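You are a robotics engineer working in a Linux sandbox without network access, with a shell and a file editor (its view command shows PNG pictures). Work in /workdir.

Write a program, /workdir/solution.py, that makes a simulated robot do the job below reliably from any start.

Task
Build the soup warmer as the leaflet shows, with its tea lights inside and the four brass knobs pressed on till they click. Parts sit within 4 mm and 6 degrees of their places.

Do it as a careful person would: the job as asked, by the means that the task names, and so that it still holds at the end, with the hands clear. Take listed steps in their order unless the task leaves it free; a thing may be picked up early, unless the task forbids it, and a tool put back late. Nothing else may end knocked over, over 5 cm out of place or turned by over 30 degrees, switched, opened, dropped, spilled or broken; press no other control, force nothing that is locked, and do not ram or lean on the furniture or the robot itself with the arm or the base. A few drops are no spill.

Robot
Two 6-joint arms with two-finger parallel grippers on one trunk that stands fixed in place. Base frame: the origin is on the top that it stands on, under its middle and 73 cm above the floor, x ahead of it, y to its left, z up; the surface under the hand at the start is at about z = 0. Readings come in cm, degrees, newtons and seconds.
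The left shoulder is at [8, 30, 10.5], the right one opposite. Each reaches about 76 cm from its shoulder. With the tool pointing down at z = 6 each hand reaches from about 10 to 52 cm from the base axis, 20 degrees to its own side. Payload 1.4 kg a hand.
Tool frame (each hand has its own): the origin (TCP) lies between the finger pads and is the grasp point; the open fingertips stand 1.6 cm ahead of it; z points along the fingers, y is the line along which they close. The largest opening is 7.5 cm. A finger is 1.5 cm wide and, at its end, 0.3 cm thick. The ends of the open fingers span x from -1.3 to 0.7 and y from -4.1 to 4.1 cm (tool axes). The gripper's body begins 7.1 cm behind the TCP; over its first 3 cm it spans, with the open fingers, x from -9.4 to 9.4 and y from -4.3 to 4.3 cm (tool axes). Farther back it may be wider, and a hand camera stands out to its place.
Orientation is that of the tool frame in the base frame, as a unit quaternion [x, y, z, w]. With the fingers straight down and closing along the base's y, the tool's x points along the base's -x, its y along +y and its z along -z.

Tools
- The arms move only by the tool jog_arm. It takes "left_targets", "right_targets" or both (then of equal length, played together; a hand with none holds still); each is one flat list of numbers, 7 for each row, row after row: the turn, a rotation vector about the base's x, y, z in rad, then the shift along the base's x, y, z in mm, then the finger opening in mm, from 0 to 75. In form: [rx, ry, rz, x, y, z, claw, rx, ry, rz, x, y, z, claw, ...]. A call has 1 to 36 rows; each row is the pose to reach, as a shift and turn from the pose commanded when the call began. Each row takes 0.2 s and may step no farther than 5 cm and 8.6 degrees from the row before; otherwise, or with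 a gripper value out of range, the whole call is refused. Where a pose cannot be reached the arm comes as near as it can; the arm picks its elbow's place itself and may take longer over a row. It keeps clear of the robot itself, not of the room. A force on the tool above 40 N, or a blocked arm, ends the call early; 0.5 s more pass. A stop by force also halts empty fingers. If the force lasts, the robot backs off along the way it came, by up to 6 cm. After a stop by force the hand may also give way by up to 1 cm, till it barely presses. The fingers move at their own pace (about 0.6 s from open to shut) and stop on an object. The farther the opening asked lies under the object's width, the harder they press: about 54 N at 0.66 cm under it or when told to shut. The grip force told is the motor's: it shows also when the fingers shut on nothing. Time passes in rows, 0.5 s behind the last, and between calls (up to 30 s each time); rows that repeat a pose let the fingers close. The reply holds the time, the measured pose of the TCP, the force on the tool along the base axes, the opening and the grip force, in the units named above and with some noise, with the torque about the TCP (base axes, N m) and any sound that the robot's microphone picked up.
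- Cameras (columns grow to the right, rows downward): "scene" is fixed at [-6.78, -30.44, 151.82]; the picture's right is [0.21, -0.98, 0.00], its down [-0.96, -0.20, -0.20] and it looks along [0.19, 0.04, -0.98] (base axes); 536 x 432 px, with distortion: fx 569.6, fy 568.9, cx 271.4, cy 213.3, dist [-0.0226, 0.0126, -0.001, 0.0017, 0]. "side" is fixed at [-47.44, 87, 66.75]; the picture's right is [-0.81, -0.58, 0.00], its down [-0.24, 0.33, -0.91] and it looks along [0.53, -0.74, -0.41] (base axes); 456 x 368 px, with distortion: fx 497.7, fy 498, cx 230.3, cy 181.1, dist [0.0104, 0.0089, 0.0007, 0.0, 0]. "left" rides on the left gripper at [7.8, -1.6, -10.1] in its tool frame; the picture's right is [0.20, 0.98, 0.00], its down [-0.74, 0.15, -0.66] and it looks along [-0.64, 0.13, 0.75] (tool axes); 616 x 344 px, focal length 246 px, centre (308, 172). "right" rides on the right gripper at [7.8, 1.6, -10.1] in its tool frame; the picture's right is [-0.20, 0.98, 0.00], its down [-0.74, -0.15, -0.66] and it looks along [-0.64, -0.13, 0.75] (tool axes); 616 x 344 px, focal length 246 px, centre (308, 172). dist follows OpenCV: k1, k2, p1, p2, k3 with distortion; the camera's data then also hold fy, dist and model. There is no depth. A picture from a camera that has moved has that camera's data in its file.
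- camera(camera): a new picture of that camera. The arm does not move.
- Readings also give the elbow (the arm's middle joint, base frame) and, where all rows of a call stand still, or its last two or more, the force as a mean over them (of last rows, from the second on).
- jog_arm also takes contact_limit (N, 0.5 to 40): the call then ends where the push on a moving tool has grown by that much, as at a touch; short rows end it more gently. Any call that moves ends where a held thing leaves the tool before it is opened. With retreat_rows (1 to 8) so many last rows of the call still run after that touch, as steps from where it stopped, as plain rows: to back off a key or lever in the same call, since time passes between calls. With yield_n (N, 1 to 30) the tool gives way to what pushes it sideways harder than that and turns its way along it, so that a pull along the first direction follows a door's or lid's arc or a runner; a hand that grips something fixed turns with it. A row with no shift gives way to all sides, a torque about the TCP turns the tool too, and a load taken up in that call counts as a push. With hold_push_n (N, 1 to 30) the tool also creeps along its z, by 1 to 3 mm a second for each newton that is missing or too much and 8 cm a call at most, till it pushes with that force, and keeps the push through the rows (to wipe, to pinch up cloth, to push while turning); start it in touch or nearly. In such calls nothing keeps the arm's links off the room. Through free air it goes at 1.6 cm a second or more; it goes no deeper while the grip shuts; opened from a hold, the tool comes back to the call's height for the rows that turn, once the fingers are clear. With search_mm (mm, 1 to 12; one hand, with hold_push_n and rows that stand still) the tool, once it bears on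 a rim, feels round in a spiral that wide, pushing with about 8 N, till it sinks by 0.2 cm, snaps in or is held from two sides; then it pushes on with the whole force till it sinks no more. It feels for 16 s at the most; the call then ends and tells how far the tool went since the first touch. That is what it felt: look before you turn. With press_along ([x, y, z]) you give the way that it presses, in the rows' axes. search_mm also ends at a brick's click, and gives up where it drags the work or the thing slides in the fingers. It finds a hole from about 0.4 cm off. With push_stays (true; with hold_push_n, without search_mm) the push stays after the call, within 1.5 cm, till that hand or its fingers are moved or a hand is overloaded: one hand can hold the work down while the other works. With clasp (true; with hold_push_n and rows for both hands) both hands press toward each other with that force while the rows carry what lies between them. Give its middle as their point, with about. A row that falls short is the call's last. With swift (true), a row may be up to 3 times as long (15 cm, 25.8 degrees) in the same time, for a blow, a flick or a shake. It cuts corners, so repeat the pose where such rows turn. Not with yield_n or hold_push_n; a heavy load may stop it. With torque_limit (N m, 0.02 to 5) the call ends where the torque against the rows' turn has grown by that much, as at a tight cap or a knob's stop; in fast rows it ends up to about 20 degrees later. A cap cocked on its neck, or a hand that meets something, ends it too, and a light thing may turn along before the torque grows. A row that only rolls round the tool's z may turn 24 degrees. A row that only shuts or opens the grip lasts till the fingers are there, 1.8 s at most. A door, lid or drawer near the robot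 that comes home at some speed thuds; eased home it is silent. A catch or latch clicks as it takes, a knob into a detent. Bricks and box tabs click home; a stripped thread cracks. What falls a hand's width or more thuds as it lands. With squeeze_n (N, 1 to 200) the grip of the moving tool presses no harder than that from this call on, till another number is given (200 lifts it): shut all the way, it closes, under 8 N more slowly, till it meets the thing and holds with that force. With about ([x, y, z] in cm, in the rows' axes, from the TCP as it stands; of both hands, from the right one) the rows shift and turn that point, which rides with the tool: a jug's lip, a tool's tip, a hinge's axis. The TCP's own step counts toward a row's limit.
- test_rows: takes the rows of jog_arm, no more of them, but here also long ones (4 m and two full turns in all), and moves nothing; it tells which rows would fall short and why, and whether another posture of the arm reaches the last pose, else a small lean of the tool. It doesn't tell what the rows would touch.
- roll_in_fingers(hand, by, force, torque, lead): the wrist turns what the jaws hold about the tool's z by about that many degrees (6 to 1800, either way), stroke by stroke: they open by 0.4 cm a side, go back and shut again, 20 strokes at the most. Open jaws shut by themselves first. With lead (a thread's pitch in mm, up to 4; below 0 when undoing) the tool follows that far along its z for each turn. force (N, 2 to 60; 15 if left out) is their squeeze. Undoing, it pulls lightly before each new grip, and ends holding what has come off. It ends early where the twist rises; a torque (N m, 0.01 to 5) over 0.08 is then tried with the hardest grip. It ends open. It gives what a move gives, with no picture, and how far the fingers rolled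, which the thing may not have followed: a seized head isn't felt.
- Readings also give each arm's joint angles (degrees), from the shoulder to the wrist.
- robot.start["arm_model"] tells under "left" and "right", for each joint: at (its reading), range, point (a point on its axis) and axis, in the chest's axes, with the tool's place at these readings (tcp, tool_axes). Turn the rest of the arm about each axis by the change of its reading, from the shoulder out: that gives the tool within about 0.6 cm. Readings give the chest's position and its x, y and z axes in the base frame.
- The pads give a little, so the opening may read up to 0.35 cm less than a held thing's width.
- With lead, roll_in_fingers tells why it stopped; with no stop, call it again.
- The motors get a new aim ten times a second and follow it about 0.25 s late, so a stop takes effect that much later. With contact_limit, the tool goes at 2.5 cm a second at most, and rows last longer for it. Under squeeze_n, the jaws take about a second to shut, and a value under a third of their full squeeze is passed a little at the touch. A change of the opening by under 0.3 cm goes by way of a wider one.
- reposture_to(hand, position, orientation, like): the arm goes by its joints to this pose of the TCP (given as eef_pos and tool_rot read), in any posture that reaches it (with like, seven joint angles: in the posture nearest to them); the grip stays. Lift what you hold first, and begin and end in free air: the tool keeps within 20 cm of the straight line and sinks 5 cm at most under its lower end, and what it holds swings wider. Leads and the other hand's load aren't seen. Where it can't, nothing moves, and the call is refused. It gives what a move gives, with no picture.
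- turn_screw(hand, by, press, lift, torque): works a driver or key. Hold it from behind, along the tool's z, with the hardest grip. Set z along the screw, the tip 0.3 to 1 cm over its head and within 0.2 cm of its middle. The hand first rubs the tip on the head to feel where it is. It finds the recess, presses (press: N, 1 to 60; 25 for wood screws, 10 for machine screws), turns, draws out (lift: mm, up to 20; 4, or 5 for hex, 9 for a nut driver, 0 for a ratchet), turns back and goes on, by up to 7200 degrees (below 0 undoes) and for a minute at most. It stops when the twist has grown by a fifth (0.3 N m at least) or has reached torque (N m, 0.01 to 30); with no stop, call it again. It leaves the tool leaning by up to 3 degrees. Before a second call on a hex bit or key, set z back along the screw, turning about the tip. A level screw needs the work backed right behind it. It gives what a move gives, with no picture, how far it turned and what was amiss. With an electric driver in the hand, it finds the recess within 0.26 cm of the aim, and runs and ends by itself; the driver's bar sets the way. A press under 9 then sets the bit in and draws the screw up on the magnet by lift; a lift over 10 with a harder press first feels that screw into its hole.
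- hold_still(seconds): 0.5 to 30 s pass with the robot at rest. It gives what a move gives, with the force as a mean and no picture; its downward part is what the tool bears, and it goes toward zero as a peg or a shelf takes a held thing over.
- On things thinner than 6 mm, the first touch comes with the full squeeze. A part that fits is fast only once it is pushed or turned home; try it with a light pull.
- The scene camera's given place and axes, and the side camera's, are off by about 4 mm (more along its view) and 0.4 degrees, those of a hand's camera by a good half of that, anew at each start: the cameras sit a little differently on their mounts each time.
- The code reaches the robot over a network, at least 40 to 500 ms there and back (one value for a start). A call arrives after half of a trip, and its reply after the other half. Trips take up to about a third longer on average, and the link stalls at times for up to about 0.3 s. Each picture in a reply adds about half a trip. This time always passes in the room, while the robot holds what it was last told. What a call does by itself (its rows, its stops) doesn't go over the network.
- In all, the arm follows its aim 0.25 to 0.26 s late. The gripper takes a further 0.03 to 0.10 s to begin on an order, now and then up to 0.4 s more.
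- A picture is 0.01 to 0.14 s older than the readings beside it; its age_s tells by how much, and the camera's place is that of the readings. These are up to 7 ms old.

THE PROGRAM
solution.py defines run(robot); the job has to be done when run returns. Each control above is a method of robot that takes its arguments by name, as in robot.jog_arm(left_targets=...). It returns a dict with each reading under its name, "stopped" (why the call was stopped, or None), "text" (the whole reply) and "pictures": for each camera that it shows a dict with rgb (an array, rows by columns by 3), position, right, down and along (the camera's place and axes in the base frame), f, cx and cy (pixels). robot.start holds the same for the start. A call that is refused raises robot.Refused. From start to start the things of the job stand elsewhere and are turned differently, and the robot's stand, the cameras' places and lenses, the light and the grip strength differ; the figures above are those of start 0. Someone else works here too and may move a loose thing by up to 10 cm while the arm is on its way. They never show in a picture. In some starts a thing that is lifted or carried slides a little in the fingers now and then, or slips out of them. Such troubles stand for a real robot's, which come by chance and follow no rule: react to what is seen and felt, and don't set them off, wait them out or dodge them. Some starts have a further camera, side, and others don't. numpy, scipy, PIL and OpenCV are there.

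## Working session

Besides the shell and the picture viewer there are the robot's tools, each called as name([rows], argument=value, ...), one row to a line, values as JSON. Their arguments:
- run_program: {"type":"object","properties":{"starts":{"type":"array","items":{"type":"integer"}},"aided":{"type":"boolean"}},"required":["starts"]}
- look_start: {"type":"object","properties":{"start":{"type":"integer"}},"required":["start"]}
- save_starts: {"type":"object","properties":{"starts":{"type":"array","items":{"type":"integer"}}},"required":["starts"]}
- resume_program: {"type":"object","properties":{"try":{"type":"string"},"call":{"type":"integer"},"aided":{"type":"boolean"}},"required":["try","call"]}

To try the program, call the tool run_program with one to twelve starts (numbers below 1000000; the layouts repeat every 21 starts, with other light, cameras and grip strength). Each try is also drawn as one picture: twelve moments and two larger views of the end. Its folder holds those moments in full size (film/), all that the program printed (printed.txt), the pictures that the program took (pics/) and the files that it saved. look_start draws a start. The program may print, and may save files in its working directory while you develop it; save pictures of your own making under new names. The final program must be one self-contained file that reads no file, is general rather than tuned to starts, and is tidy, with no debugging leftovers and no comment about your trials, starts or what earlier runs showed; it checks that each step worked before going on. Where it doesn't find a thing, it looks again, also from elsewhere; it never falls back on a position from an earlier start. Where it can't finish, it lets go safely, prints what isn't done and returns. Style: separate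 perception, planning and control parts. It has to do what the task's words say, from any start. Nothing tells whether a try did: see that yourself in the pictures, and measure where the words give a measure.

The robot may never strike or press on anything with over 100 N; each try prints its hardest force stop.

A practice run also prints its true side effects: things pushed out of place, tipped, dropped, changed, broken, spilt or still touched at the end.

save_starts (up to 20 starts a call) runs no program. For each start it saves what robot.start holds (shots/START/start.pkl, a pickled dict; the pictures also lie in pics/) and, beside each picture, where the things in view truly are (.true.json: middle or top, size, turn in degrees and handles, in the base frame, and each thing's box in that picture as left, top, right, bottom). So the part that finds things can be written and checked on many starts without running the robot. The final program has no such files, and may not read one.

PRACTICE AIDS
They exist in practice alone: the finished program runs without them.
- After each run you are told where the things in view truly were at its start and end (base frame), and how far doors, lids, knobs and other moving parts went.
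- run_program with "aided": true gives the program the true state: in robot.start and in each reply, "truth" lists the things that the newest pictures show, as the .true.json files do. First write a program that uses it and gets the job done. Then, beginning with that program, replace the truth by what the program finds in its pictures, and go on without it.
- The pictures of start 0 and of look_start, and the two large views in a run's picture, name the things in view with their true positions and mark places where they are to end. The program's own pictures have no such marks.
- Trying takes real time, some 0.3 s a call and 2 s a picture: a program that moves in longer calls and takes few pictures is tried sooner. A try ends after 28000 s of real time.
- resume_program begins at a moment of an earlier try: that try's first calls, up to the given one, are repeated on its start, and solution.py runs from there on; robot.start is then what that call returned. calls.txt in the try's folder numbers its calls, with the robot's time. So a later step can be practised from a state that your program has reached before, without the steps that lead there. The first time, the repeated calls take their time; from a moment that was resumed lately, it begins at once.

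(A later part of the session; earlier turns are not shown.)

```bash
cd /workdir; cat src/50_kinematics.py src/60_planning.py
```

```text
# =====================================================================================
# THE ROBOT'S BUILD: kinematics, the hand's shape and the correction of the readings
# =====================================================================================

MOUNTS = {"left": pose([7.81, -1.62, -9.98], turn(np.radians([-34.39, -27.98, 74.65]))),
          "right": pose([7.81, 1.62, -10.14], turn(np.radians([-29.5, -36.28, 96.78])))}
FINGER_TIP = np.array([(0.95, 0, 1.3), (0.5, 0, 1.6), (-0.4, 0, 1.45), (-1.7, 0, -0.45), (-3.0, 0, -2.2), (1.2, 0, -1.9),
                       (0.95, 0.25, 1.3), (0.5, 0.25, 1.6), (-0.4, 0.25, 1.45), (-3.0, 0.75, -2.2), (1.2, 0.7, -1.9)])
FINGER_ROOT = np.array([(-3.0, 0, -2.2), (1.2, 0, -1.9), (-3.0, 0.75, -2.2), (1.2, 0.7, -1.9), (1.0, 2.45, -5.3),
                        (-4.5, 2.4, -5.3), (1.0, 2.45, -7.0), (1.0, 0, -7.0), (-9.0, 0, -6.6), (-9.0, 2.4, -6.6)])


def hand_view(picture, hand, opening):
    """A view from a hand's camera with the fingers and the gripper's body masked."""
    view = View(picture)
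    told, view.frame = view.frame, MOUNTS[hand]
    for side, part in itertools.product((-1, 1), (FINGER_TIP, FINGER_ROOT)):
        view.cover((part + (0, opening / 2, 0)) * (1, side, 1), 5)
    view.cover(np.array([(x, y * 6.0, z) for x in (1.2, -9) for y in (-1, 1) for z in (-6.3, -7.5)]), 5)
    view.frame = told
    return view


def hand_balls(hand, opening):
    """Balls (x, y, z, radius) in the tool's frame that fill the fingers, the gripper and its camera."""
    balls = []
    for z, back, thickness in ((1.4, -0.5, 0.3), (0.8, -0.9, 0.35), (0.1, -1.4, 0.45), (-0.8, -2.0, 0.6),
                               (-1.8, -2.8, 0.8), (-3.0, -3.6, 1.4), (-4.3, -4.6, 2.1), (-5.8, -7.6, 2.6)):
        radius = thickness / 2
        for x in np.linspace(back + radius, 1.0 - radius, max(3, round((1.0 - back) / max(0.7, 1.5 * radius)))):
            balls += [(x, side * (opening / 2 + radius), z, radius) for side in (-1, 1)]
    balls += [(x, y, -8.0, 1.6) for x in (-7.8, -5.2, -2.6, 0) for y in (-3.2, -1.1, 1.1, 3.2)]
    balls += [(-4.4, 0, z, 3.6) for z in (-11.5, -14, -16.6)]
    side = np.sign(MOUNTS[hand][1, 3])
    return np.array(balls + [(x, side * x / 5, -11, 1.3) for x in (1.5, 3.5, 5.5)] + [(8.6, side * 1.7, -10.9, 2.1)])


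def held_balls(shape, held):
    """Balls that fill a part held at that pose in the tool's frame."""
    radius = min(shape.high - shape.low) / 2
    spans = [np.linspace(low + radius, high - radius, 1 + math.ceil((high - low - 2 * radius - 0.01) / 1.5))
             for low, high in zip(shape.low, shape.high)]
    points = np.array(list(itertools.product(*spans)))
    points = points[shape.distance(points) < 0]
    return np.c_[carry(held, points), np.full(len(points), radius)]


def link_balls(places):
    """Centres and radii of balls along the upper arm (the first six), the forearm and the wrist."""
    shoulder, elbow, wrist, hub = places.transpose(1, 0, 2)
    centres = [shoulder + (elbow - shoulder) * share for share in np.linspace(0, 1, 6)]
    centres += [elbow + (wrist - elbow) * share for share in np.linspace(0.2, 1, 5)] + [(wrist + hub) / 2]
    return np.stack(centres, 1), np.array([5.0, 4.4, 3.8, 3.8, 4.0, 4.8, 4.0, 3.5, 3.5, 3.5, 4.0, 3.8])


def body_balls(limb, joints, balls):
    """Centres and radii of all the balls of an arm, the hand's first."""
    tools, places = limb.forward(joints)
    links, radii = link_balls(places)
    hand = balls[:, :3] @ tools[:, :3, :3].transpose(0, 2, 1) + tools[:, None, :3, 3]
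    return np.concatenate([hand, links], 1), np.r_[balls[:, 3], radii]


class Chain:
    """One arm as its motors tell it: a swivel, three parallel joints, a side swing and a roll."""

    JOINTS = [0, 1, 3, 4, 5, 6]
    SQUARE = np.radians([0, 0, 90, 90, 90, 0])

    def __init__(self, model, chest):
        self.limits = np.radians(model["range"])[self.JOINTS]
        points, axes = np.array(model["point"])[self.JOINTS] + chest, unit(np.array(model["axis"])[self.JOINTS])
        tool = pose(np.array(model["tcp"]) + chest, Rotation.from_matrix(np.array(model["tool_axes"]).T).as_matrix())
        for i, change in enumerate(self.SQUARE - np.radians(model["at"])[self.JOINTS]):
            move = pose(points[i], turn(axes[i] * change)) @ pose(-points[i])
            points[i + 1:], axes[i + 1:], tool = carry(move, points[i + 1:]), axes[i + 1:] @ move[:3, :3].T, move @ tool
        self.signs = np.sign([axes[0, 2], axes[1, 1], axes[2, 1], axes[3, 1], axes[4, 0], axes[5, 2]])
        self.foot = np.array([points[0, 0], points[0, 1], 0.0])
        hub = np.array([points[5, 0], points[5, 1], points[4, 2]])
        self.links = np.diff([self.foot, points[1], points[2], points[3], hub], axis=0) * (1, 0, 1)
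        self.down = tool_rotation(0, 0)
        self.hub = self.down.T @ (hub - tool[:3, 3])

    def _frames(self, joints):
        angles = (np.atleast_2d(joints) - self.SQUARE) * self.signs
        swivel, pitches = axis_turns(2, angles[:, 0]), np.cumsum(angles[:, 1:4], axis=1)
        frames = [swivel] + [swivel @ axis_turns(1, pitches[:, i]) for i in range(3)]
        places = self.foot + np.cumsum([frame @ link for frame, link in zip(frames, self.links)], axis=0)
        tools = np.tile(np.eye(4), (len(angles), 1, 1))
        tools[:, :3, :3] = frames[3] @ axis_turns(0, angles[:, 4]) @ axis_turns(2, angles[:, 5]) @ self.down
        tools[:, :3, 3] = places[3] - tools[:, :3, :3] @ self.hub
        return tools, places, frames[3]

    def forward(self, joints):
        """Tool poses, and the places of shoulder, elbow, wrist and hub, for rows of joint angles."""
        tools, places, _ = self._frames(joints)
        return tools, places.transpose(1, 0, 2)

    def loads(self, joints):
        """Gravity's torque (N m) on each joint."""
        tools, places, wrist = self._frames(joints)
        centres = [(places[0] + places[1]) / 2, (places[1] + places[2]) / 2, places[3], tools[:, :3] @ (-4, 0, -11, 1)]
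        torques = np.zeros((len(tools), 6))
        for i, axis in enumerate((1, 1, 1, 0)):
            moment = sum(weight * (centre - places[i]) for weight, centre in zip((14, 10, 4.5, 10)[i:], centres[i:]))
            torques[:, i + 1] = (np.cross(UP, moment) * wrist[:, :, axis]).sum(1) / 100
        return torques * self.signs

    def solve(self, tools):
        """Joint angles for a stack of tool poses (not-a-number where the arm is too short)."""
        tools = np.reshape(tools, (-1, 4, 4))
        hub = tools[:, :3, 3] + tools[:, :3, :3] @ self.hub - self.foot
        swivel = np.arctan2(hub[:, 1], hub[:, 0])
        rest = axis_turns(2, -swivel) @ tools[:, :3, :3] @ self.down.T
        swing, total = -np.arcsin(np.clip(rest[:, 1, 2], -1, 1)), np.arctan2(rest[:, 0, 2], rest[:, 2, 2])
        roll = np.arctan2(rest[:, 1, 0], rest[:, 1, 1])
        riser, upper, fore, drop = self.links[:, 2] + 1j * self.links[:, 0]
        wrist = hub[:, 2] + 1j * np.hypot(hub[:, 0], hub[:, 1]) - riser - drop * np.exp(1j * total)
        cosine = (abs(wrist) ** 2 - abs(upper) ** 2 - abs(fore) ** 2) / (2 * abs(upper) * abs(fore))
        elbow = np.arccos(np.where(abs(cosine) < 1, cosine, np.nan)) - np.angle(fore / upper)
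        shoulder = np.angle(wrist) - np.angle(upper + fore * np.exp(1j * elbow))
        return np.c_[swivel, shoulder, elbow, total - shoulder - elbow, swing, roll] * self.signs + self.SQUARE

    def margin(self, joints):
        """How far each posture is from the nearest joint limit."""
        joints = np.atleast_2d(joints)
        return np.nan_to_num(np.minimum(joints - self.limits[:, 0], self.limits[:, 1] - joints).min(1), nan=-9.0)


class Limb:
    """One arm as it truly is: the chain with corrections learnt from its camera's sightings of the base.

    The corrections are the joints' offsets, their give under load, the camera's seat and the foot's place.
    """

    PRIOR = np.r_[np.radians([0] * 6 + [0, 0.07, 0.05, 0.5, 0.6, 0]), np.zeros(10), -0.6 * DEG]
    SPREAD = np.r_[np.radians([1, 1, 1.5, 2.5, 1.5, 2, 0.01, 0.05, 0.05, 0.2, 0.2, 0.01]),
                   [0.2] * 3, [0.3 * DEG] * 3, [1.5, 1.0, 0.4], [0.4 * DEG] * 2]
    JITTER = np.diag(np.r_[[0.04] * 3, [0.1 * DEG] * 3] ** 2)

    def __init__(self, hand, chain):
        self.hand, self.chain, self.sightings = hand, chain, []
        self.adopt(np.zeros(len(self.PRIOR)))

    def adopt(self, values):
        self.values, self.offsets, self.give = values, values[:6], values[6:12]
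        self.mount = nudged(MOUNTS[self.hand], values[12:18])
        self.stand = pose(self.chain.foot + values[18:21], turn(np.r_[values[21:], 0])) @ pose(-self.chain.foot)

    def forward(self, joints):
        tools, places = self.chain.forward(joints + self.offsets + self.give * self.chain.loads(joints))
        return self.stand @ tools, carry(self.stand, places)

    def tool(self, joints):
        return self.forward(joints)[0][0]

    def solve(self, tools):
        joints = self.chain.solve(inverse(self.stand) @ tools) - self.offsets
        return joints - self.give * self.chain.loads(joints)

    def note(self, joints, camera, found):
        """Keeps a fit of the base that was made with the camera taken to be at that pose."""
        scatter = np.linalg.inv(found.information + np.eye(6) * 1e-3) * 4 + self.JITTER
        self.sightings.append((joints, inverse(camera) @ found.frame, np.linalg.cholesky(np.linalg.inv(scatter)).T))

    def misfits(self, base):
        if not self.sightings:
            return np.zeros(0)
        joints, seen, weights = map(np.array, zip(*self.sightings))
        frames = self.forward(joints)[0] @ self.mount @ seen
        return np.ravel([weight @ gap(base, frame) for weight, frame in zip(weights, frames)])


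def calibrate(limbs, base):
    """Fits the arms' corrections and the base's place on the table to all sightings; gives that place."""
    spread = np.r_[np.tile(Limb.SPREAD, len(limbs)), 0.4, 0.4, 2 * DEG]
    values = prior = np.r_[np.tile(Limb.PRIOR, len(limbs)), base[:2, 3], yaw_of(base)]

    def misfits(trial):
        for limb, share in zip(limbs, np.split(trial[:-3], len(limbs))):
            limb.adopt(share)
        return np.concatenate([limb.misfits(pose((*trial[-3:-1], 0), yaw=trial[-1])) for limb in limbs])

    for _ in range(3):
        errors = misfits(values)
        slopes = np.transpose([misfits(values + step * 0.01) - errors for step in np.diag(spread)]) / 0.01
        step, drift = np.zeros(len(values)), (values - prior) / spread
        for scale in (100, 10, 4, 3):
            weighted = slopes.T / (1 + ((errors + slopes @ step) / scale) ** 2)
            step = -np.linalg.solve(weighted @ slopes + np.eye(len(values)), weighted @ errors + drift)
        values = values + step * spread
    misfits(values)
    return pose((*values[-3:-1], 0), yaw=values[-1])


# =====================================================================================
# PLANNING: clearance, paths, viewpoints and grasps
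# =====================================================================================

Move = namedtuple("Move", "cost hand thing grip pick place index")

HOVER = 3.5
FOLDED = np.radians([0, -35, 115, 80, 90, 0])


def ball_gaps(centres, radii, others, other_radii):
    distances = np.linalg.norm(centres[:, :, None] - others[..., None, :, :], axis=-1)
    return (distances - radii[:, None] - other_radii).min((1, 2))


def rise(tools):
    """The way up that lies in the plane of the fingers."""
    closing = tools[..., :3, 1]
    return unit(UP - closing * closing[..., 2:])


def raised(tools, height):
    tools = np.array(tools)
    tools[..., :3, 3] += rise(tools) * height
    return tools


class Planner:
    """Plans for one arm at a time, while the other one rests."""

    FAR = 3.0
    PACE = np.array([35, 35, 25, 20, 20, 12])

    def __init__(self, limbs, world):
        self.limbs, self.world = limbs, world
        self.random = np.random.default_rng(0)
        self.barred = {hand: [] for hand in HANDS}
        self.rests = {hand: FOLDED for hand in HANDS}
        self.daring = 0

    def choose_rests(self):
        """Each arm rests folded, and swung as far outward as there is room."""
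        for hand in HANDS:
            postures = FOLDED + np.outer(np.arange(0, -71, -5) * DEG, np.eye(6)[0])
            free = self.clearance(hand, postures, hand_balls(hand, 7.5)) > 2.5
            self.rests[hand] = postures[max(0, np.cumprod(free).sum() - 1)]

    def clearance(self, hand, joints, balls, without=None):
        """The least distance of the arm from anything else, for each posture."""
        centres, radii = body_balls(self.limbs[hand], joints, balls)
        count = len(balls)
        least = ball_gaps(centres[:, :count], radii[:count], centres[:, count:count + 6], radii[count:count + 6])
        other = self.limbs[HANDS[hand == "left"]]
        close = np.linalg.norm(centres[:, 0] - other.chain.foot, axis=1) < 40
        if close.any():
            resting, sizes = body_balls(other, self.rests[other.hand][None], hand_balls(other.hand, 7.5)[-38::3])
            least[close] = np.minimum(least[close], ball_gaps(centres[close, ::-2], radii[::-2], resting[0], sizes) - 0.8)
        gaps = centres[..., 2] - radii
        low, high = centres.min((0, 1)), centres.max((0, 1))
        for shape, frame in self.world.solids(without):
            middle = frame[:3, 3]
            if norm(np.clip(middle, low, high) - middle) > shape.radius + 2 * self.FAR:
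                continue
            local = carry(inverse(frame), centres)
            near = np.maximum(shape.low - local, local - shape.high).max(2) - radii < self.FAR
            if shape is ARM_FOOT:
                near[:, count:] = False
            sizes = np.broadcast_to(radii, near.shape)[near]
            gaps[near] = np.minimum(gaps[near], shape.distance(local[near]) - sizes)
        return np.minimum(np.minimum(least, gaps.min(1)), self.FAR)

    def rate(self, hand, tools, balls, heights=(0,), needed=0.1, without=None):
        """A cost for each tool pose, endless unless the hand can be there and at these heights over it."""
        limb, costs = self.limbs[hand], np.zeros(len(tools))
        for height in heights:
            joints = limb.solve(raised(tools, height))
            margin = limb.chain.margin(joints)
            costs[margin < 3 * DEG] = np.inf
            for posture in self.barred[hand]:
                costs[np.linalg.norm((joints - posture) * self.PACE, axis=1) < 8] = np.inf
            able = np.isfinite(costs)
            if not able.any():
                break
            joints, margin = joints[able], margin[able]
            room = self.clearance(hand, joints, balls, without)
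            strain = 0.5 * (joints[:, 4] - 90 * DEG) ** 2 + 0.1 * joints[:, 5] ** 2 + 2 * np.exp(-margin / (6 * DEG))
            strain += 2 * np.exp(-joints[:, 2] / (15 * DEG))
            costs[able] += np.where(room < needed - self.daring, np.inf, strain + 2 * np.exp((needed - np.maximum(room, -1)) / 0.4)) / len(heights)
        return costs

    def path(self, hand, start, goal, balls, without=None):
        """Postures that lead from start to goal in straight runs of the joints, or None."""
        limb, nodes = self.limbs[hand], [start, goal]
        for end in (start, goal):
            tool = limb.tool(end)
            inward = unit((limb.chain.foot - tool[:3, 3]) * (1, 1, 0))
            for up, back in ((3, 0), (6, 0), (11, 0), (4, 4), (8, 5), (13, 10), (8, -5)):
                nodes.append(limb.solve(shifted(tool, UP * up + inward * back))[0])
            for bend in ((-35, 115, 80), (-10, 95, 65), (10, 80, 55), (0, 70, 50)):
                nodes += [np.r_[end[0], np.radians(bend), 90 * DEG, roll] for roll in (0, end[5])]
        low, high = np.sort([start[0], goal[0]]) + (-0.3, 0.3)
        nodes += list(self.random.uniform(np.r_[low, np.radians([-35, 55, 30, 65, -90])],
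                                          np.r_[high, np.radians([25, 120, 85, 115, 90])], (40, 6)))
        nodes = np.array(nodes)
        nodes = nodes[(limb.chain.margin(nodes) > 2 * DEG) | (np.arange(len(nodes)) < 2)]
        rooms = self.clearance(hand, nodes, balls, without)
        nodes = nodes[(rooms > min(1.5, *rooms[:2])) | (np.arange(len(nodes)) < 2)]
        lengths = np.linalg.norm((nodes[:, None] - nodes[None]) * self.PACE, axis=2)
        costs, checked = lengths + 4, set()

        def is_free(a, b):
            postures = np.linspace(nodes[a], nodes[b], 2 + int(lengths[a, b] / 1.2))
            runs = [np.linalg.norm((postures - nodes[end]) * self.PACE, axis=1) for end in (0, 1)]
            needed = np.minimum(1.8, np.minimum(rooms[0] + 0.12 * runs[0], rooms[1] + 0.12 * runs[1]) - 0.1)
            return (self.clearance(hand, postures, balls, without) >= needed).all()

        while len(checked) < 400:
            before = dijkstra(costs, indices=0, return_predecessors=True)[1]
            if before[1] < 0:
                break
            route = [1]
            while route[0]:
                route.insert(0, before[route[0]])
            for a, b in zip(route, route[1:]):
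                fresh = (a, b) not in checked
                checked.add((a, b))
                if fresh and not is_free(a, b):
                    costs[a, b] = costs[b, a] = np.inf
                    break
            else:
                return nodes[route[1:]]
        return None

    def viewpoints(self, hand, target, ranges, marks, without=None):
        """Postures whose camera looks at target past the open fingers: their costs, joints and camera places.

        The cost grows with the range and with the share of the marks (points) that are hidden.
        """
        limb = self.limbs[hand]
        choices = np.array(list(itertools.product(np.arange(0, 360, 20), (-15, 0, 15, 30, 45), ranges)))
        tools = np.array([pose(target, tool_rotation(heading * DEG, pitch * DEG)) @ pose((0.12 * (5 - way), 0, -way))
                          for heading, pitch, way in choices])
        costs = self.rate(hand, tools, hand_balls(hand, 7.5), needed=1.5)
        costs += choices[:, 2] / ranges[0] + (choices[:, 1] / 40) ** 2
        able = np.isfinite(costs)
        costs, tools = costs[able], tools[able]
        eyes = (tools @ limb.mount)[:, :3, 3]
        hidden = np.zeros((len(eyes), len(marks)), bool)
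        for shape, frame in self.world.hiders(without):
            if norm(frame[:3, 3] - target) < shape.radius + 15:
                for i, mark in enumerate(carry(inverse(frame), marks)):
                    hidden[:, i] |= shape.hides(mark, carry(inverse(frame), eyes))
        return costs + (8 * hidden.mean(1) if len(marks) else 0), limb.solve(tools), eyes

    def placings(self, hand, frames, tool_grips, opening, heights, without=None):
        """For each grip the least cost of holding a part at one of the frames, and the frame that gives it."""
        tools = (frames[None] @ tool_grips[:, None]).reshape(-1, 4, 4)
        costs = 2 * (1 + tools[:, 2, 2]) + 4 * tools[:, 2, 1] ** 2
        costs[(abs(tools[:, 2, 1]) > 0.55) | (tools[:, 2, 2] > -0.4)] = np.inf
        able = np.isfinite(costs)
        if able.any():
            costs[able] += self.rate(hand, tools[able], hand_balls(hand, opening), heights, without=without)
        costs = costs.reshape(len(tool_grips), -1)
        return costs.min(1), frames[costs.argmin(1)]

    def picks(self, hand, thing, tool_grips):
        kind = thing.kind
        return self.placings(hand, thing.frame @ kind.spins, tool_grips, kind.opening, (0, HOVER / 2, HOVER + 0.5), thing)

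    def seatings(self, hand, kind, index, tool_grips):
        heights = (kind.drop, (kind.drop + kind.entry) / 2, kind.entry + 2)
        return self.placings(hand, self.world.seat(kind, index) @ kind.spins, tool_grips, kind.width + 0.8, heights)

    def direct_moves(self, things, indices):
        """The ways in which one hand can take one of the things straight to one of these seats, best first."""
        kind, moves = things[0].kind, []
        leverage = 0.3 * np.linalg.norm(kind.grips[:, :2, 3], axis=1) + 2 * (kind.grips[:, 2] @ (0.2, 0, 1, 1))
        for hand in HANDS:
            picks = {thing: self.picks(hand, thing, kind.grips) for thing in things}
            if not any(np.isfinite(costs).any() for costs, _ in picks.values()):
                continue
            for index in indices:
                costs, places = self.seatings(hand, kind, index, kind.grips)
                for thing, (pick_costs, frames) in picks.items():
                    total = pick_costs + costs + leverage
                    best = total.argmin()
                    if np.isfinite(total[best]):
                        moves.append(Move(total[best], hand, thing, kind.grips[best], frames[best], places[best], index))
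        return sorted(moves, key=lambda move: move.cost)

    def free_spots(self, thing):
        """Level places with room all round to set the thing down, the handiest first."""
        spots = np.array([(x, y, 0) for x in range(12, 42, 3) for y in range(-57, 58, 3)], float)
        spots[:, 2] = self.world.ground(spots)
        radius = norm(thing.kind.shape.high[:2])
        spots = spots[self.world.on_table(spots, 10) & (spots[:, 2] < PLATE_TOP)]
        level = (self.world.ground(spots[:, None] + circle(8) * (radius + 1)) == spots[:, 2:]).all(1)
        room = np.min([shape.distance(carry(inverse(frame), spots + UP * 1.5))
                       for shape, frame in self.world.hiders(thing)], axis=0) - radius
        reach = np.array([np.linalg.norm(spots - limb.chain.foot, axis=1) for limb in self.limbs.values()])
        costs = abs(reach - 27).min(0) / 8 + abs(spots[:, 1] - self.world.base[1, 3] / 2) / 12 - np.minimum(room, 8)
        chosen = []
        for i in np.argsort(costs):
            if level[i] and room[i] > 1.5 and all(norm(spots[i] - other) > 5 for other in chosen):
                chosen.append(spots[i])
        return chosen

    def settings(self, hand, thing, spot, lean, tool_grips):
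        """The costs and poses for letting go of a round thing just over a spot, its axis leaning that much."""
        attitude = turn([0, lean, 0])
        attitude = pose(UP * (0.15 - (thing.kind.shape.skin @ attitude[2]).min()), attitude)
        return self.placings(hand, pose(spot) @ thing.kind.spins @ attitude, tool_grips, thing.kind.opening, (0, HOVER), thing)

    def set_downs(self, thing, leans):
        """Moves that put a round thing on a free spot, one spot after another."""
        tool_grips = TURNING_GRIPS if tilt_of(thing.frame) > 50 * DEG else thing.kind.grips
        picks = {hand: self.picks(hand, thing, tool_grips) for hand in HANDS}
        for spot in self.free_spots(thing)[:30]:
            moves = []
            for (hand, (pick_costs, frames)), lean in itertools.product(picks.items(), leans):
                usable = np.flatnonzero(np.isfinite(pick_costs))
                if len(usable):
                    costs, places = self.settings(hand, thing, spot, lean * DEG, tool_grips[usable])
                    total = costs + pick_costs[usable] + abs(wrap(lean, 90)) / 10
                    best = total.argmin()
                    moves.append(Move(total[best], hand, thing, tool_grips[usable[best]], frames[usable[best]], places[best], None))
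            yield from sorted((move for move in moves if np.isfinite(move.cost)), key=lambda move: move.cost)[:1]

    def detour(self, thing, indices, may_lay=True):
        """A move that stands the thing where it can go on to a seat, or else lays it on its side on the way there."""
        turning = tilt_of(thing.frame) > 50 * DEG
        for move in self.set_downs(thing, (0, -10, 10) if turning else (0,)):
            onward = self.direct_moves([Thing(thing.kind, pointed(move.place, UP))], indices)
            if onward and onward[0].cost < 3:
                return move._replace(cost=move.cost + onward[0].cost)
        for move in self.set_downs(thing, (90, -90, 100, -100)) if turning and may_lay else ():
            onward = self.detour(Thing(thing.kind, pointed(move.place, unit(move.place[:3, 2] * (1, 1, 0)))), indices, False)
            if onward:
                return move._replace(cost=move.cost + onward.cost)
        return None

    def next_move(self, things, indices):
        """The best move toward filling one of these seats, or None."""
        moves = self.direct_moves(things, indices)
        if not things[0].kind.round:
            pairs = [(a.cost + b.cost, a) for a, b in itertools.combinations(moves, 2)
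                     if a.thing is not b.thing and a.index != b.index]
            return min(pairs, key=lambda pair: pair[0])[1] if pairs else next(iter(moves), None)
        for thing in things if not moves or moves[0].cost > 3 else ():
            detour = self.detour(thing, indices)
            if detour:
                return detour if not moves or detour.cost < moves[0].cost - 0.3 else moves[0]
        return next(iter(moves), None)
```

```bash
cd /workdir; cat src/70_control.py src/80_job.py
```

```text
# =====================================================================================
# CONTROL: one arm's moves, corrected by its readings
# =====================================================================================

class Trouble(Exception):
    """A step did not go as planned."""


def ramp(rows):
    """Shares of a way that gather speed at first and lose it at last, no step being over 1 / rows."""
    count = max(1, math.ceil(rows)) + 2
    speeds = np.minimum(np.minimum(np.arange(count), np.arange(count)[::-1]) + 1, 3)
    return np.cumsum(speeds) / speeds.sum()


class Arm:
    """Takes true tool poses and joint angles; "told" poses are those that the motors report."""

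    ROW_SHIFT, ROW_TURN = 3.5, 7.5 * DEG

    def __init__(self, robot, limb):
        self.robot, self.limb, self.hand = robot, limb, limb.hand
        self.reading, self.opening, self.clicked = robot.start, 7.5, False

    def read(self, name):
        return self.reading[f"{self.hand}_{name}"]

    @property
    def told(self):
        return pose(self.read("eef_pos"), Rotation.from_quat(self.read("tool_rot")).as_matrix())

    @property
    def joints(self):
        return self.limb.chain.solve(self.told)[0]

    @property
    def tool(self):
        return self.limb.tool(self.joints)

    @property
    def width(self):
        return self.read("grip_width")

    def jog(self, steps, may_stop=False, **options):
        """Plays steps from where the tool is."""
        rows = [np.r_[step[3:], 10 * step[:3], 10 * self.opening] for step in steps]
        try:
            self.reading = self.robot.jog_arm(**{f"{self.hand}_targets": np.ravel(rows).tolist()}, **options)
        except self.robot.Refused as refusal:
            raise Trouble(f"a move of the {self.hand} arm was refused") from refusal
        self.clicked |= any(sound in str(self.reading.get("heard")) for sound in ("snap", "click"))
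        if self.reading["stopped"] and not may_stop:
            raise Trouble(f"the {self.hand} arm {self.reading['stopped']}")

    def step_to(self, tool):
        joints = self.limb.solve(tool)
        if self.limb.chain.margin(joints)[0] < -DEG:
            raise Trouble("a pose is out of reach")
        return gap(self.told, self.limb.chain.forward(joints)[0][0])

    def sweep(self, goal):
        """Runs the joints straight to a posture."""
        for _ in range(4):
            start, told = self.joints, self.told
            tools = self.limb.chain.forward(np.linspace(start, goal, 9))[0]
            steps = np.array([gap(a, b) for a, b in zip(tools, tools[1:])])
            rows = 8 * max(np.linalg.norm(steps[:, :3], axis=1).max() / self.ROW_SHIFT,
                           np.linalg.norm(steps[:, 3:], axis=1).max() / self.ROW_TURN)
            share = min(1, 22 / max(rows, 1))
            tools = self.limb.chain.forward(start + ramp(rows * share)[:, None] * share * (goal - start))[0]
            self.jog([gap(told, tool) for tool in tools])
            if share == 1:
                break

    def glide(self, tool, pace=2.0, **options):
        """Moves the tool in a straight line at pace cm a row."""
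        step = self.step_to(tool)
        rows = max(norm(step[:3]) / pace, norm(step[3:]) / self.ROW_TURN)
        self.jog(ramp(min(rows, 34))[:, None] * step if rows > 1 else [step], **options)

    def settle(self, tool, tolerance=0.06, tries=4):
        """Works the tool onto a pose against the joints' friction and sag."""
        for _ in range(tries):
            step = self.step_to(tool)
            if max(norm(step[:3] * (1, 1, 0.5)), 8 * norm(step[3:])) < tolerance:
                break
            self.glide(tool)

    def rise(self, height):
        """Lifts the tool by that much, or as far as the arm can."""
        for tool in raised(np.array([self.tool] * 4), height * np.array([[1], [0.75], [0.5], [0.25]])):
            if self.limb.chain.margin(self.limb.solve(tool))[0] > 0:
                return self.glide(tool)

    def fingers(self, opening, **options):
        self.opening = opening
        self.jog([np.zeros(6)], may_stop=True, **options)

    def press(self, force):
        """Pushes straight down for a moment."""
        self.jog([np.zeros(6)] * 10, may_stop=True, hold_push_n=force, press_along=[0, 0, -1])


# =====================================================================================
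# THE JOB: moving the arms in turn
# =====================================================================================

class Crew:
    """The two arms, of which one works while the other rests, and the views from their cameras."""

    def __init__(self, robot):
        chest = np.array(robot.start["chest position"])
        self.limbs = {hand: Limb(hand, Chain(robot.start["arm_model"][hand], chest)) for hand in HANDS}
        self.arms = {hand: Arm(robot, limb) for hand, limb in self.limbs.items()}
        self.world = World([limb.chain.foot for limb in self.limbs.values()])
        self.robot, self.planner, self.active = robot, Planner(self.limbs, self.world), None

    def nearest_hand(self, place):
        return min(HANDS, key=lambda hand: norm(self.limbs[hand].chain.foot - place))

    def rest(self):
        if self.active:
            self.travel(self.active, self.planner.rests[self.active.hand], hand_balls(self.active.hand, self.active.opening))
        self.active = None

    def take_up(self, hand):
        """Gives the hand's arm, with the other one put to rest."""
        if self.active is not self.arms[hand]:
            self.rest()
        self.active = self.arms[hand]
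        return self.active

    def travel(self, arm, goal, balls):
        postures = self.planner.path(arm.hand, arm.joints, goal, balls)
        for posture in [] if postures is None else postures:
            arm.sweep(posture)
        if not norm(arm.tool[:3, 3] - arm.limb.tool(goal)[:3, 3]) < 2.5:
            self.planner.barred[arm.hand].append(goal)
            raise Trouble(f"the {arm.hand} arm found no way to a place")

    def mask_arms(self, view, border, own_hand=None):
        for hand, arm in self.arms.items():
            balls = hand_balls(hand, arm.width)
            centres, radii = body_balls(arm.limb, arm.joints[None], balls)
            shown = slice(len(balls), len(balls) + 6) if hand == own_hand else slice(None)
            view.cover_balls(centres[0, shown], radii[shown] + border)
        return view

    def look(self, arm):
        picture = self.robot.camera(camera=arm.hand)["pictures"][arm.hand]
        view = hand_view(picture, arm.hand, arm.width)
        view.frame = arm.limb.tool(arm.limb.chain.solve(view.frame @ inverse(MOUNTS[arm.hand]))[0]) @ arm.limb.mount
        return self.mask_arms(view, 0.5, arm.hand)

    def overview(self):
        return self.mask_arms(View(self.robot.camera(camera="scene")["pictures"]["scene"]), 1.5)

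    def tour(self, hand, target, ranges, marks, count, without=None):
        """Takes the hand's camera to that many different viewpoints in turn, and yields the views."""
        costs, postures, eyes = self.planner.viewpoints(hand, target, ranges, marks, without)
        for _ in range(count if len(costs) else 0):
            arm = self.take_up(hand)
            arm.opening = 7.5
            best = np.argmin(costs + np.linalg.norm((postures - arm.joints) * Planner.PACE, axis=1) / 60)
            self.travel(arm, postures[best], hand_balls(hand, 7.5))
            yield self.look(arm)
            costs = costs + 4 * np.exp(-(np.linalg.norm(unit(eyes - target) - unit(eyes[best] - target), axis=1) / 0.5) ** 2)


# =====================================================================================
# THE JOB: finding out where things are
# =====================================================================================

class Scout:
    """Moves the cameras about to learn where things are."""

    def __init__(self, crew):
        self.crew, self.world, self.chart = crew, crew.world, Chart(crew.world)
        self.lookouts = None

    def survey(self):
        """Folds the arms away and maps the table from above."""
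        crew, world, views = self.crew, self.world, [self.crew.overview()]
        for arm in crew.arms.values():
            arm.sweep(arm.joints - (0, 15 * DEG, 0, 0, 0, 0))
        for change in ((0, 0, 0), (15, 0, 0), (0, 15, -60)):
            for arm in crew.arms.values():
                arm.sweep(FOLDED + np.radians(change + (0, 0, 0)))
            views.append(crew.overview())
            world.base = find_base(views)
            if world.base is not None and find_stock(views, world):
                break
        else:
            raise Trouble("the base, the grate or the tiles were not found")
        crew.planner.choose_rests()
        for hand, arm in crew.arms.items():
            arm.sweep(crew.planner.rests[hand])
        for view in views + [crew.overview()]:
            self.chart.add(view, 0.5)

    def calibrate(self):
        """Lets each arm learn its errors from sightings of the base."""
        world, limbs = self.world, self.crew.limbs
        base = world.base
        for hand, limb in limbs.items():
            views = []
            for view in self.crew.tour(hand, base[:3, 3] + UP * 5, (14, 18, 23), np.zeros((0, 3)), 9):
                spread, reach = ((1, 1, 1, 2, 2, 2), 20) if len(views) > 1 else ((3, 3, 3, 10, 10, 10), 30)
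                found = fit(BASE, world.base, [view], spread, reach, world.parts())
                if found.support > 0.6:
                    views.append((view, limb.solve(view.frame @ inverse(limb.mount))[0]))
                    limb.note(views[-1][1], view.frame, found)
                    world.base = calibrate(list(limbs.values()), base)
                if len(views) == 6:
                    break
            if len(views) < 3:
                raise Trouble(f"the {hand} camera did not find the base")
            for view, joints in views[::2]:
                view.frame = limb.tool(joints) @ limb.mount
                self.chart.add(view, 0.4)
            self.chart.add(self.crew.overview(), 0.3)

    def examine(self, thing, hand):
        """Fits a part's pose in two views from close by, or finds that it is not there."""
        kind, world = thing.kind, self.world
        marks = carry(thing.frame, [kind.shape.high * (x, y, 1) * (0.7 if kind.round else 1) for x, y in CORNERS])
        views = list(self.crew.tour(hand, thing.frame[:3, 3], (6, 9, 13) if kind.round else (13, 17, 21), marks, 2, thing))
        if not views:
            return self.chart.reject(thing)
        world.boards = [refit_board(board, views, world) for board in world.boards]
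        if kind.round:
            found = fit_round(thing, views, world)
        else:
            found = fit(kind.shape, thing.frame, views, (1.5, 1.5, 0.5, 0.1, 0.1, 3), 20, world.hiders(thing))
        if found.support > 0.45:
            level = thing.frame[2, 3]
            if kind.round:
                leaning = 8 * DEG < tilt_of(found.frame) % (90 * DEG) < 82 * DEG
                level = (found.frame if leaning else resting(kind, found.frame[:3, 3], found.frame[:3, :3], world))[2, 3]
            thing.examined, thing.lift = hand, found.frame[2, 3] - level
            thing.frame = shifted(found.frame, -UP * thing.lift)
        for view in views:
            self.chart.add(view, 0.6)
        if found.support <= 0.45:
            if thing.examined:
                self.miss(thing.kind, thing.frame[:3, 3])
            self.chart.reject(thing)

    def miss(self, kind, place):
        """Notes that a part has gone from a place, so that the search for it begins there."""
        self.lookouts = self.look_round(kind, place)

    def look_round(self, kind, place=None):
        """Yields views of the whole table: from above, then from the hands."""
        crew = self.crew
        crew.rest()
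        yield crew.overview()
        targets = [self.world.middle + (x, y, 0) for x in (-30, -14, 2, 20) for y in range(-48, 49, 16)]
        while targets:
            costs = [-self.chart.unseen(kind if kind.round else CUPS, target) + (0 if place is None else norm(target - place) / 30)
                     for target in targets]
            target = targets.pop(np.argmin(costs))
            yield from crew.tour(crew.nearest_hand(target), target, (16, 22), target + circle(6) * 6 + UP, 1)

    def search(self, kind):
        """Looks round until something of this kind shows up."""
        self.lookouts = self.lookouts or self.look_round(kind)
        for view in self.lookouts:
            self.chart.add(view, 0.8)
            if any(thing.kind is kind and not thing.examined for thing in self.world.loose):
                return
        self.lookouts = None
        raise Trouble(f"no {kind.name} was found")


# =====================================================================================
# THE JOB: handling the parts
# =====================================================================================

@dataclass
class Load:
    """A part in a hand, its pose in the tool's frame, and the move that it is on."""

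    arm: Arm
    kind: Kind
    held: np.ndarray
    move: Move

    @property
    def balls(self):
        return np.vstack([hand_balls(self.arm.hand, self.kind.width), held_balls(self.kind.shape, self.held)])

    @property
    def gripped(self):
        return abs(self.arm.width + 0.1 - self.kind.width) < min(0.4, self.kind.width / 2)

    def frame(self, view):
        return view.frame @ inverse(self.arm.limb.mount) @ self.held


class Builder:
    """Brings the parts to their seats one by one."""

    DITHER = [(0, 0), (0, 0), (0.1, 0.1), (-0.1, -0.1), (0.1, -0.1), (-0.1, 0.1), (0.25, 0), (-0.25, 0), (0, 0.2), (0, -0.2)]

    def __init__(self, robot):
        self.crew = Crew(robot)
        self.world, self.planner, self.scout = self.crew.world, self.crew.planner, Scout(self.crew)
        self.load = None

    def pick(self, move):
        thing, kind, arm = move.thing, move.thing.kind, self.crew.take_up(move.hand)
        arm.opening = kind.opening
        guess = shifted(move.pick, UP * thing.lift)
        hover = raised(guess @ move.grip, HOVER)
        self.crew.travel(arm, arm.limb.solve(hover)[0], hand_balls(arm.hand, kind.opening))
        arm.settle(hover, 0.3)
        found = fit(kind.shape, guess, [self.crew.look(arm)], (0.2, 0.2, 0.1, 0.5, 0.5, 0.01 if kind.round else 0.5), 8,
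                    self.world.hiders(thing))
        if found.support < 0.4:
            return self.scout.examine(thing, arm.hand)
        grasp = found.frame @ move.grip
        arm.settle(raised(grasp, HOVER - 0.5), 0.15)
        arm.glide(raised(grasp, 0.2))
        arm.settle(grasp, 0.08, 3)
        arm.fingers(0, squeeze_n=kind.squeeze)
        slip = (inverse(arm.tool) @ grasp)[:3, 3] * (1, 0, 1)
        load = Load(arm, kind, pose(slip) @ inverse(move.grip), move)
        if not load.gripped:
            arm.fingers(kind.opening)
            arm.rise(HOVER)
            return self.scout.examine(thing, arm.hand)
        self.load = load
        self.scout.chart.forget(thing)
        arm.rise(HOVER + 0.5)
        self.refit_load(self.crew.look(arm))

    def refit_load(self, view):
        load = self.load
        if not load.gripped:
            raise Trouble(f"a {load.kind.name} slipped out of the fingers")
        load.held = fit_held(load.kind.shape, load.held, view, view.frame @ inverse(load.arm.limb.mount), self.world)

    def sight_load(self):
        """Refits the load in the hand and the base under it; gives the base's pose and the load's on the base."""
        view = self.crew.look(self.load.arm)
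        self.refit_load(view)
        part = self.load.frame(view)
        base = refit_base(view, self.world, (self.load.kind.shape, part))
        return base, inverse(base) @ part

    def seat(self, index):
        load, world = self.load, self.world
        arm, kind = load.arm, load.kind
        self.planner.daring = 0.3
        costs, places = self.planner.seatings(arm.hand, kind, index, inverse(load.held)[None])
        if not np.isfinite(costs[0]):
            raise Trouble(f"a {kind.name} cannot be seated as it is held")
        seat, base = inverse(world.base) @ places[0], world.base
        arm.clicked = False

        def over(height, dither=(0, 0)):
            return base @ seat @ pose((*dither, height)) @ inverse(load.held)

        self.crew.travel(arm, arm.limb.solve(over(kind.entry + 2))[0], load.balls)
        arm.settle(over(kind.entry + 2), 0.3)
        base, part = self.sight_load()
        depth = max(kind.entry - 0.7, kind.drop - 0.15)
        for dither in self.DITHER:
            for _ in range(3):
                aim = over(kind.entry + 0.4, dither)
                arm.settle(aim, 0.1)
                base, part = self.sight_load()
                note("over", gap(shifted(seat, UP * (kind.entry + 0.4)), part))
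                if norm(gap(aim, over(kind.entry + 0.4, dither))[:3]) < 0.15:
                    break
            arm.settle(over(kind.entry + 0.3, dither))
            arm.glide(over(depth, dither), 0.3)
            if arm.step_to(over(depth))[2] < -0.2:
                arm.glide(over(depth, dither), 0.3)
            base, part = self.sight_load()
            note("in", gap(seat, part), round(highest_foot(kind, inverse(seat) @ part) - kind.entry, 2))
            if highest_foot(kind, inverse(seat) @ part) < kind.entry - 0.2:
                break
        else:
            raise Trouble(f"a {kind.name} does not go into its seat")
        if kind is KNOBS:
            for force in (22, 30, 30):
                if not arm.clicked:
                    arm.press(force)
            if not arm.clicked:
                raise Trouble("a knob did not click")
        elif depth > kind.drop:
            arm.glide(over(kind.drop + 0.1), 0.8)
            base, part = self.sight_load()
            note("down", gap(seat, part))
        self.let_go(kind.width + 0.8)
        self.confirm(kind, index, seat, self.crew.look(arm))

    def let_go(self, opening):
        arm, self.load = self.load.arm, None
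        arm.fingers(opening)
        arm.rise(HOVER + 0.5)

    def confirm(self, kind, index, seat, view):
        """Enters a part as seated if the view shows it so."""
        world = self.world
        base = refit_base(view, world, (kind.shape, world.base @ seat))
        found = fit(kind.shape, base @ seat, [view], (0.2, 0.2, 0.2, 3, 3, 0.01 if kind.round else 1), 8, [(BASE, base)])
        error = gap(base @ seat, found.frame)
        note("left", error)
        if found.support > 0.4 and norm(error[:3]) < 0.35 and norm(error[3:]) < 5 * DEG:
            world.seated[kind, index] = seat
        else:
            world.loose.append(Thing(kind, found.frame, self.crew.active.hand))
            self.scout.examine(world.loose[-1], self.crew.active.hand)

    def set_down(self, place):
        load = self.load
        arm, kind, goal = load.arm, load.kind, place @ inverse(load.held)
        self.crew.travel(arm, arm.limb.solve(raised(goal, HOVER))[0], load.balls)
        arm.settle(raised(goal, 1), 0.15)
        arm.settle(goal, 0.1, 2)
        self.let_go(kind.opening)
        self.world.loose.append(Thing(kind, place, arm.hand))
        self.scout.examine(self.world.loose[-1], arm.hand)

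    def advance(self, kind, indices):
        """Does the next thing that brings a part of this kind nearer to one of the empty seats."""
        things = sorted((thing for thing in self.world.loose if thing.kind is kind), key=lambda thing: not thing.examined)
        unknown, move = [thing for thing in things if not thing.examined], None
        for self.planner.daring in (0, 0.3) if things and not unknown else (0,) if things else ():
            move = move or self.planner.next_move(things[:len(indices)], indices)
        if move is None and unknown:
            self.scout.examine(unknown[0], self.crew.nearest_hand(unknown[0].frame[:3, 3]))
        elif move is None and len(things) < len(indices):
            self.scout.search(kind)
        elif move is None:
            raise Trouble(f"a {kind.name} lies where it cannot be gripped")
        elif move.thing.examined != move.hand:
            self.scout.examine(move.thing, move.hand)
        else:
            self.pick(move)
            if self.load:
                self.set_down(move.place) if move.index is None else self.seat(move.index)

    def recover(self):
        """After a setback: backs off, and puts back what is held or notes where it was lost."""
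        arm, load = self.crew.active, self.load
        if arm:
            arm.rise(HOVER)
        if load and load.gripped:
            self.set_down(shifted(load.move.pick, UP * 0.1))
        elif load:
            self.load = None
            self.scout.miss(load.kind, arm.tool[:3, 3] * (1, 1, 0))

    def fill(self, kind):
        """Seats all parts of a kind."""
        setbacks, self.scout.lookouts = 0, None
        for _ in range(15 * len(kind.seats)):
            if not self.world.empty_seats(kind):
                return
            try:
                self.advance(kind, self.world.empty_seats(kind))
            except Trouble:
                setbacks += 1
                self.recover()
                if setbacks > 3:
                    raise
        raise Trouble(f"a {kind.name} took too many tries")

    def build(self):
        self.scout.survey()
        self.scout.calibrate()
        for kind in BUILD_ORDER:
            self.fill(kind)
        self.crew.rest()


def run(robot):
    Builder(robot).build()
```

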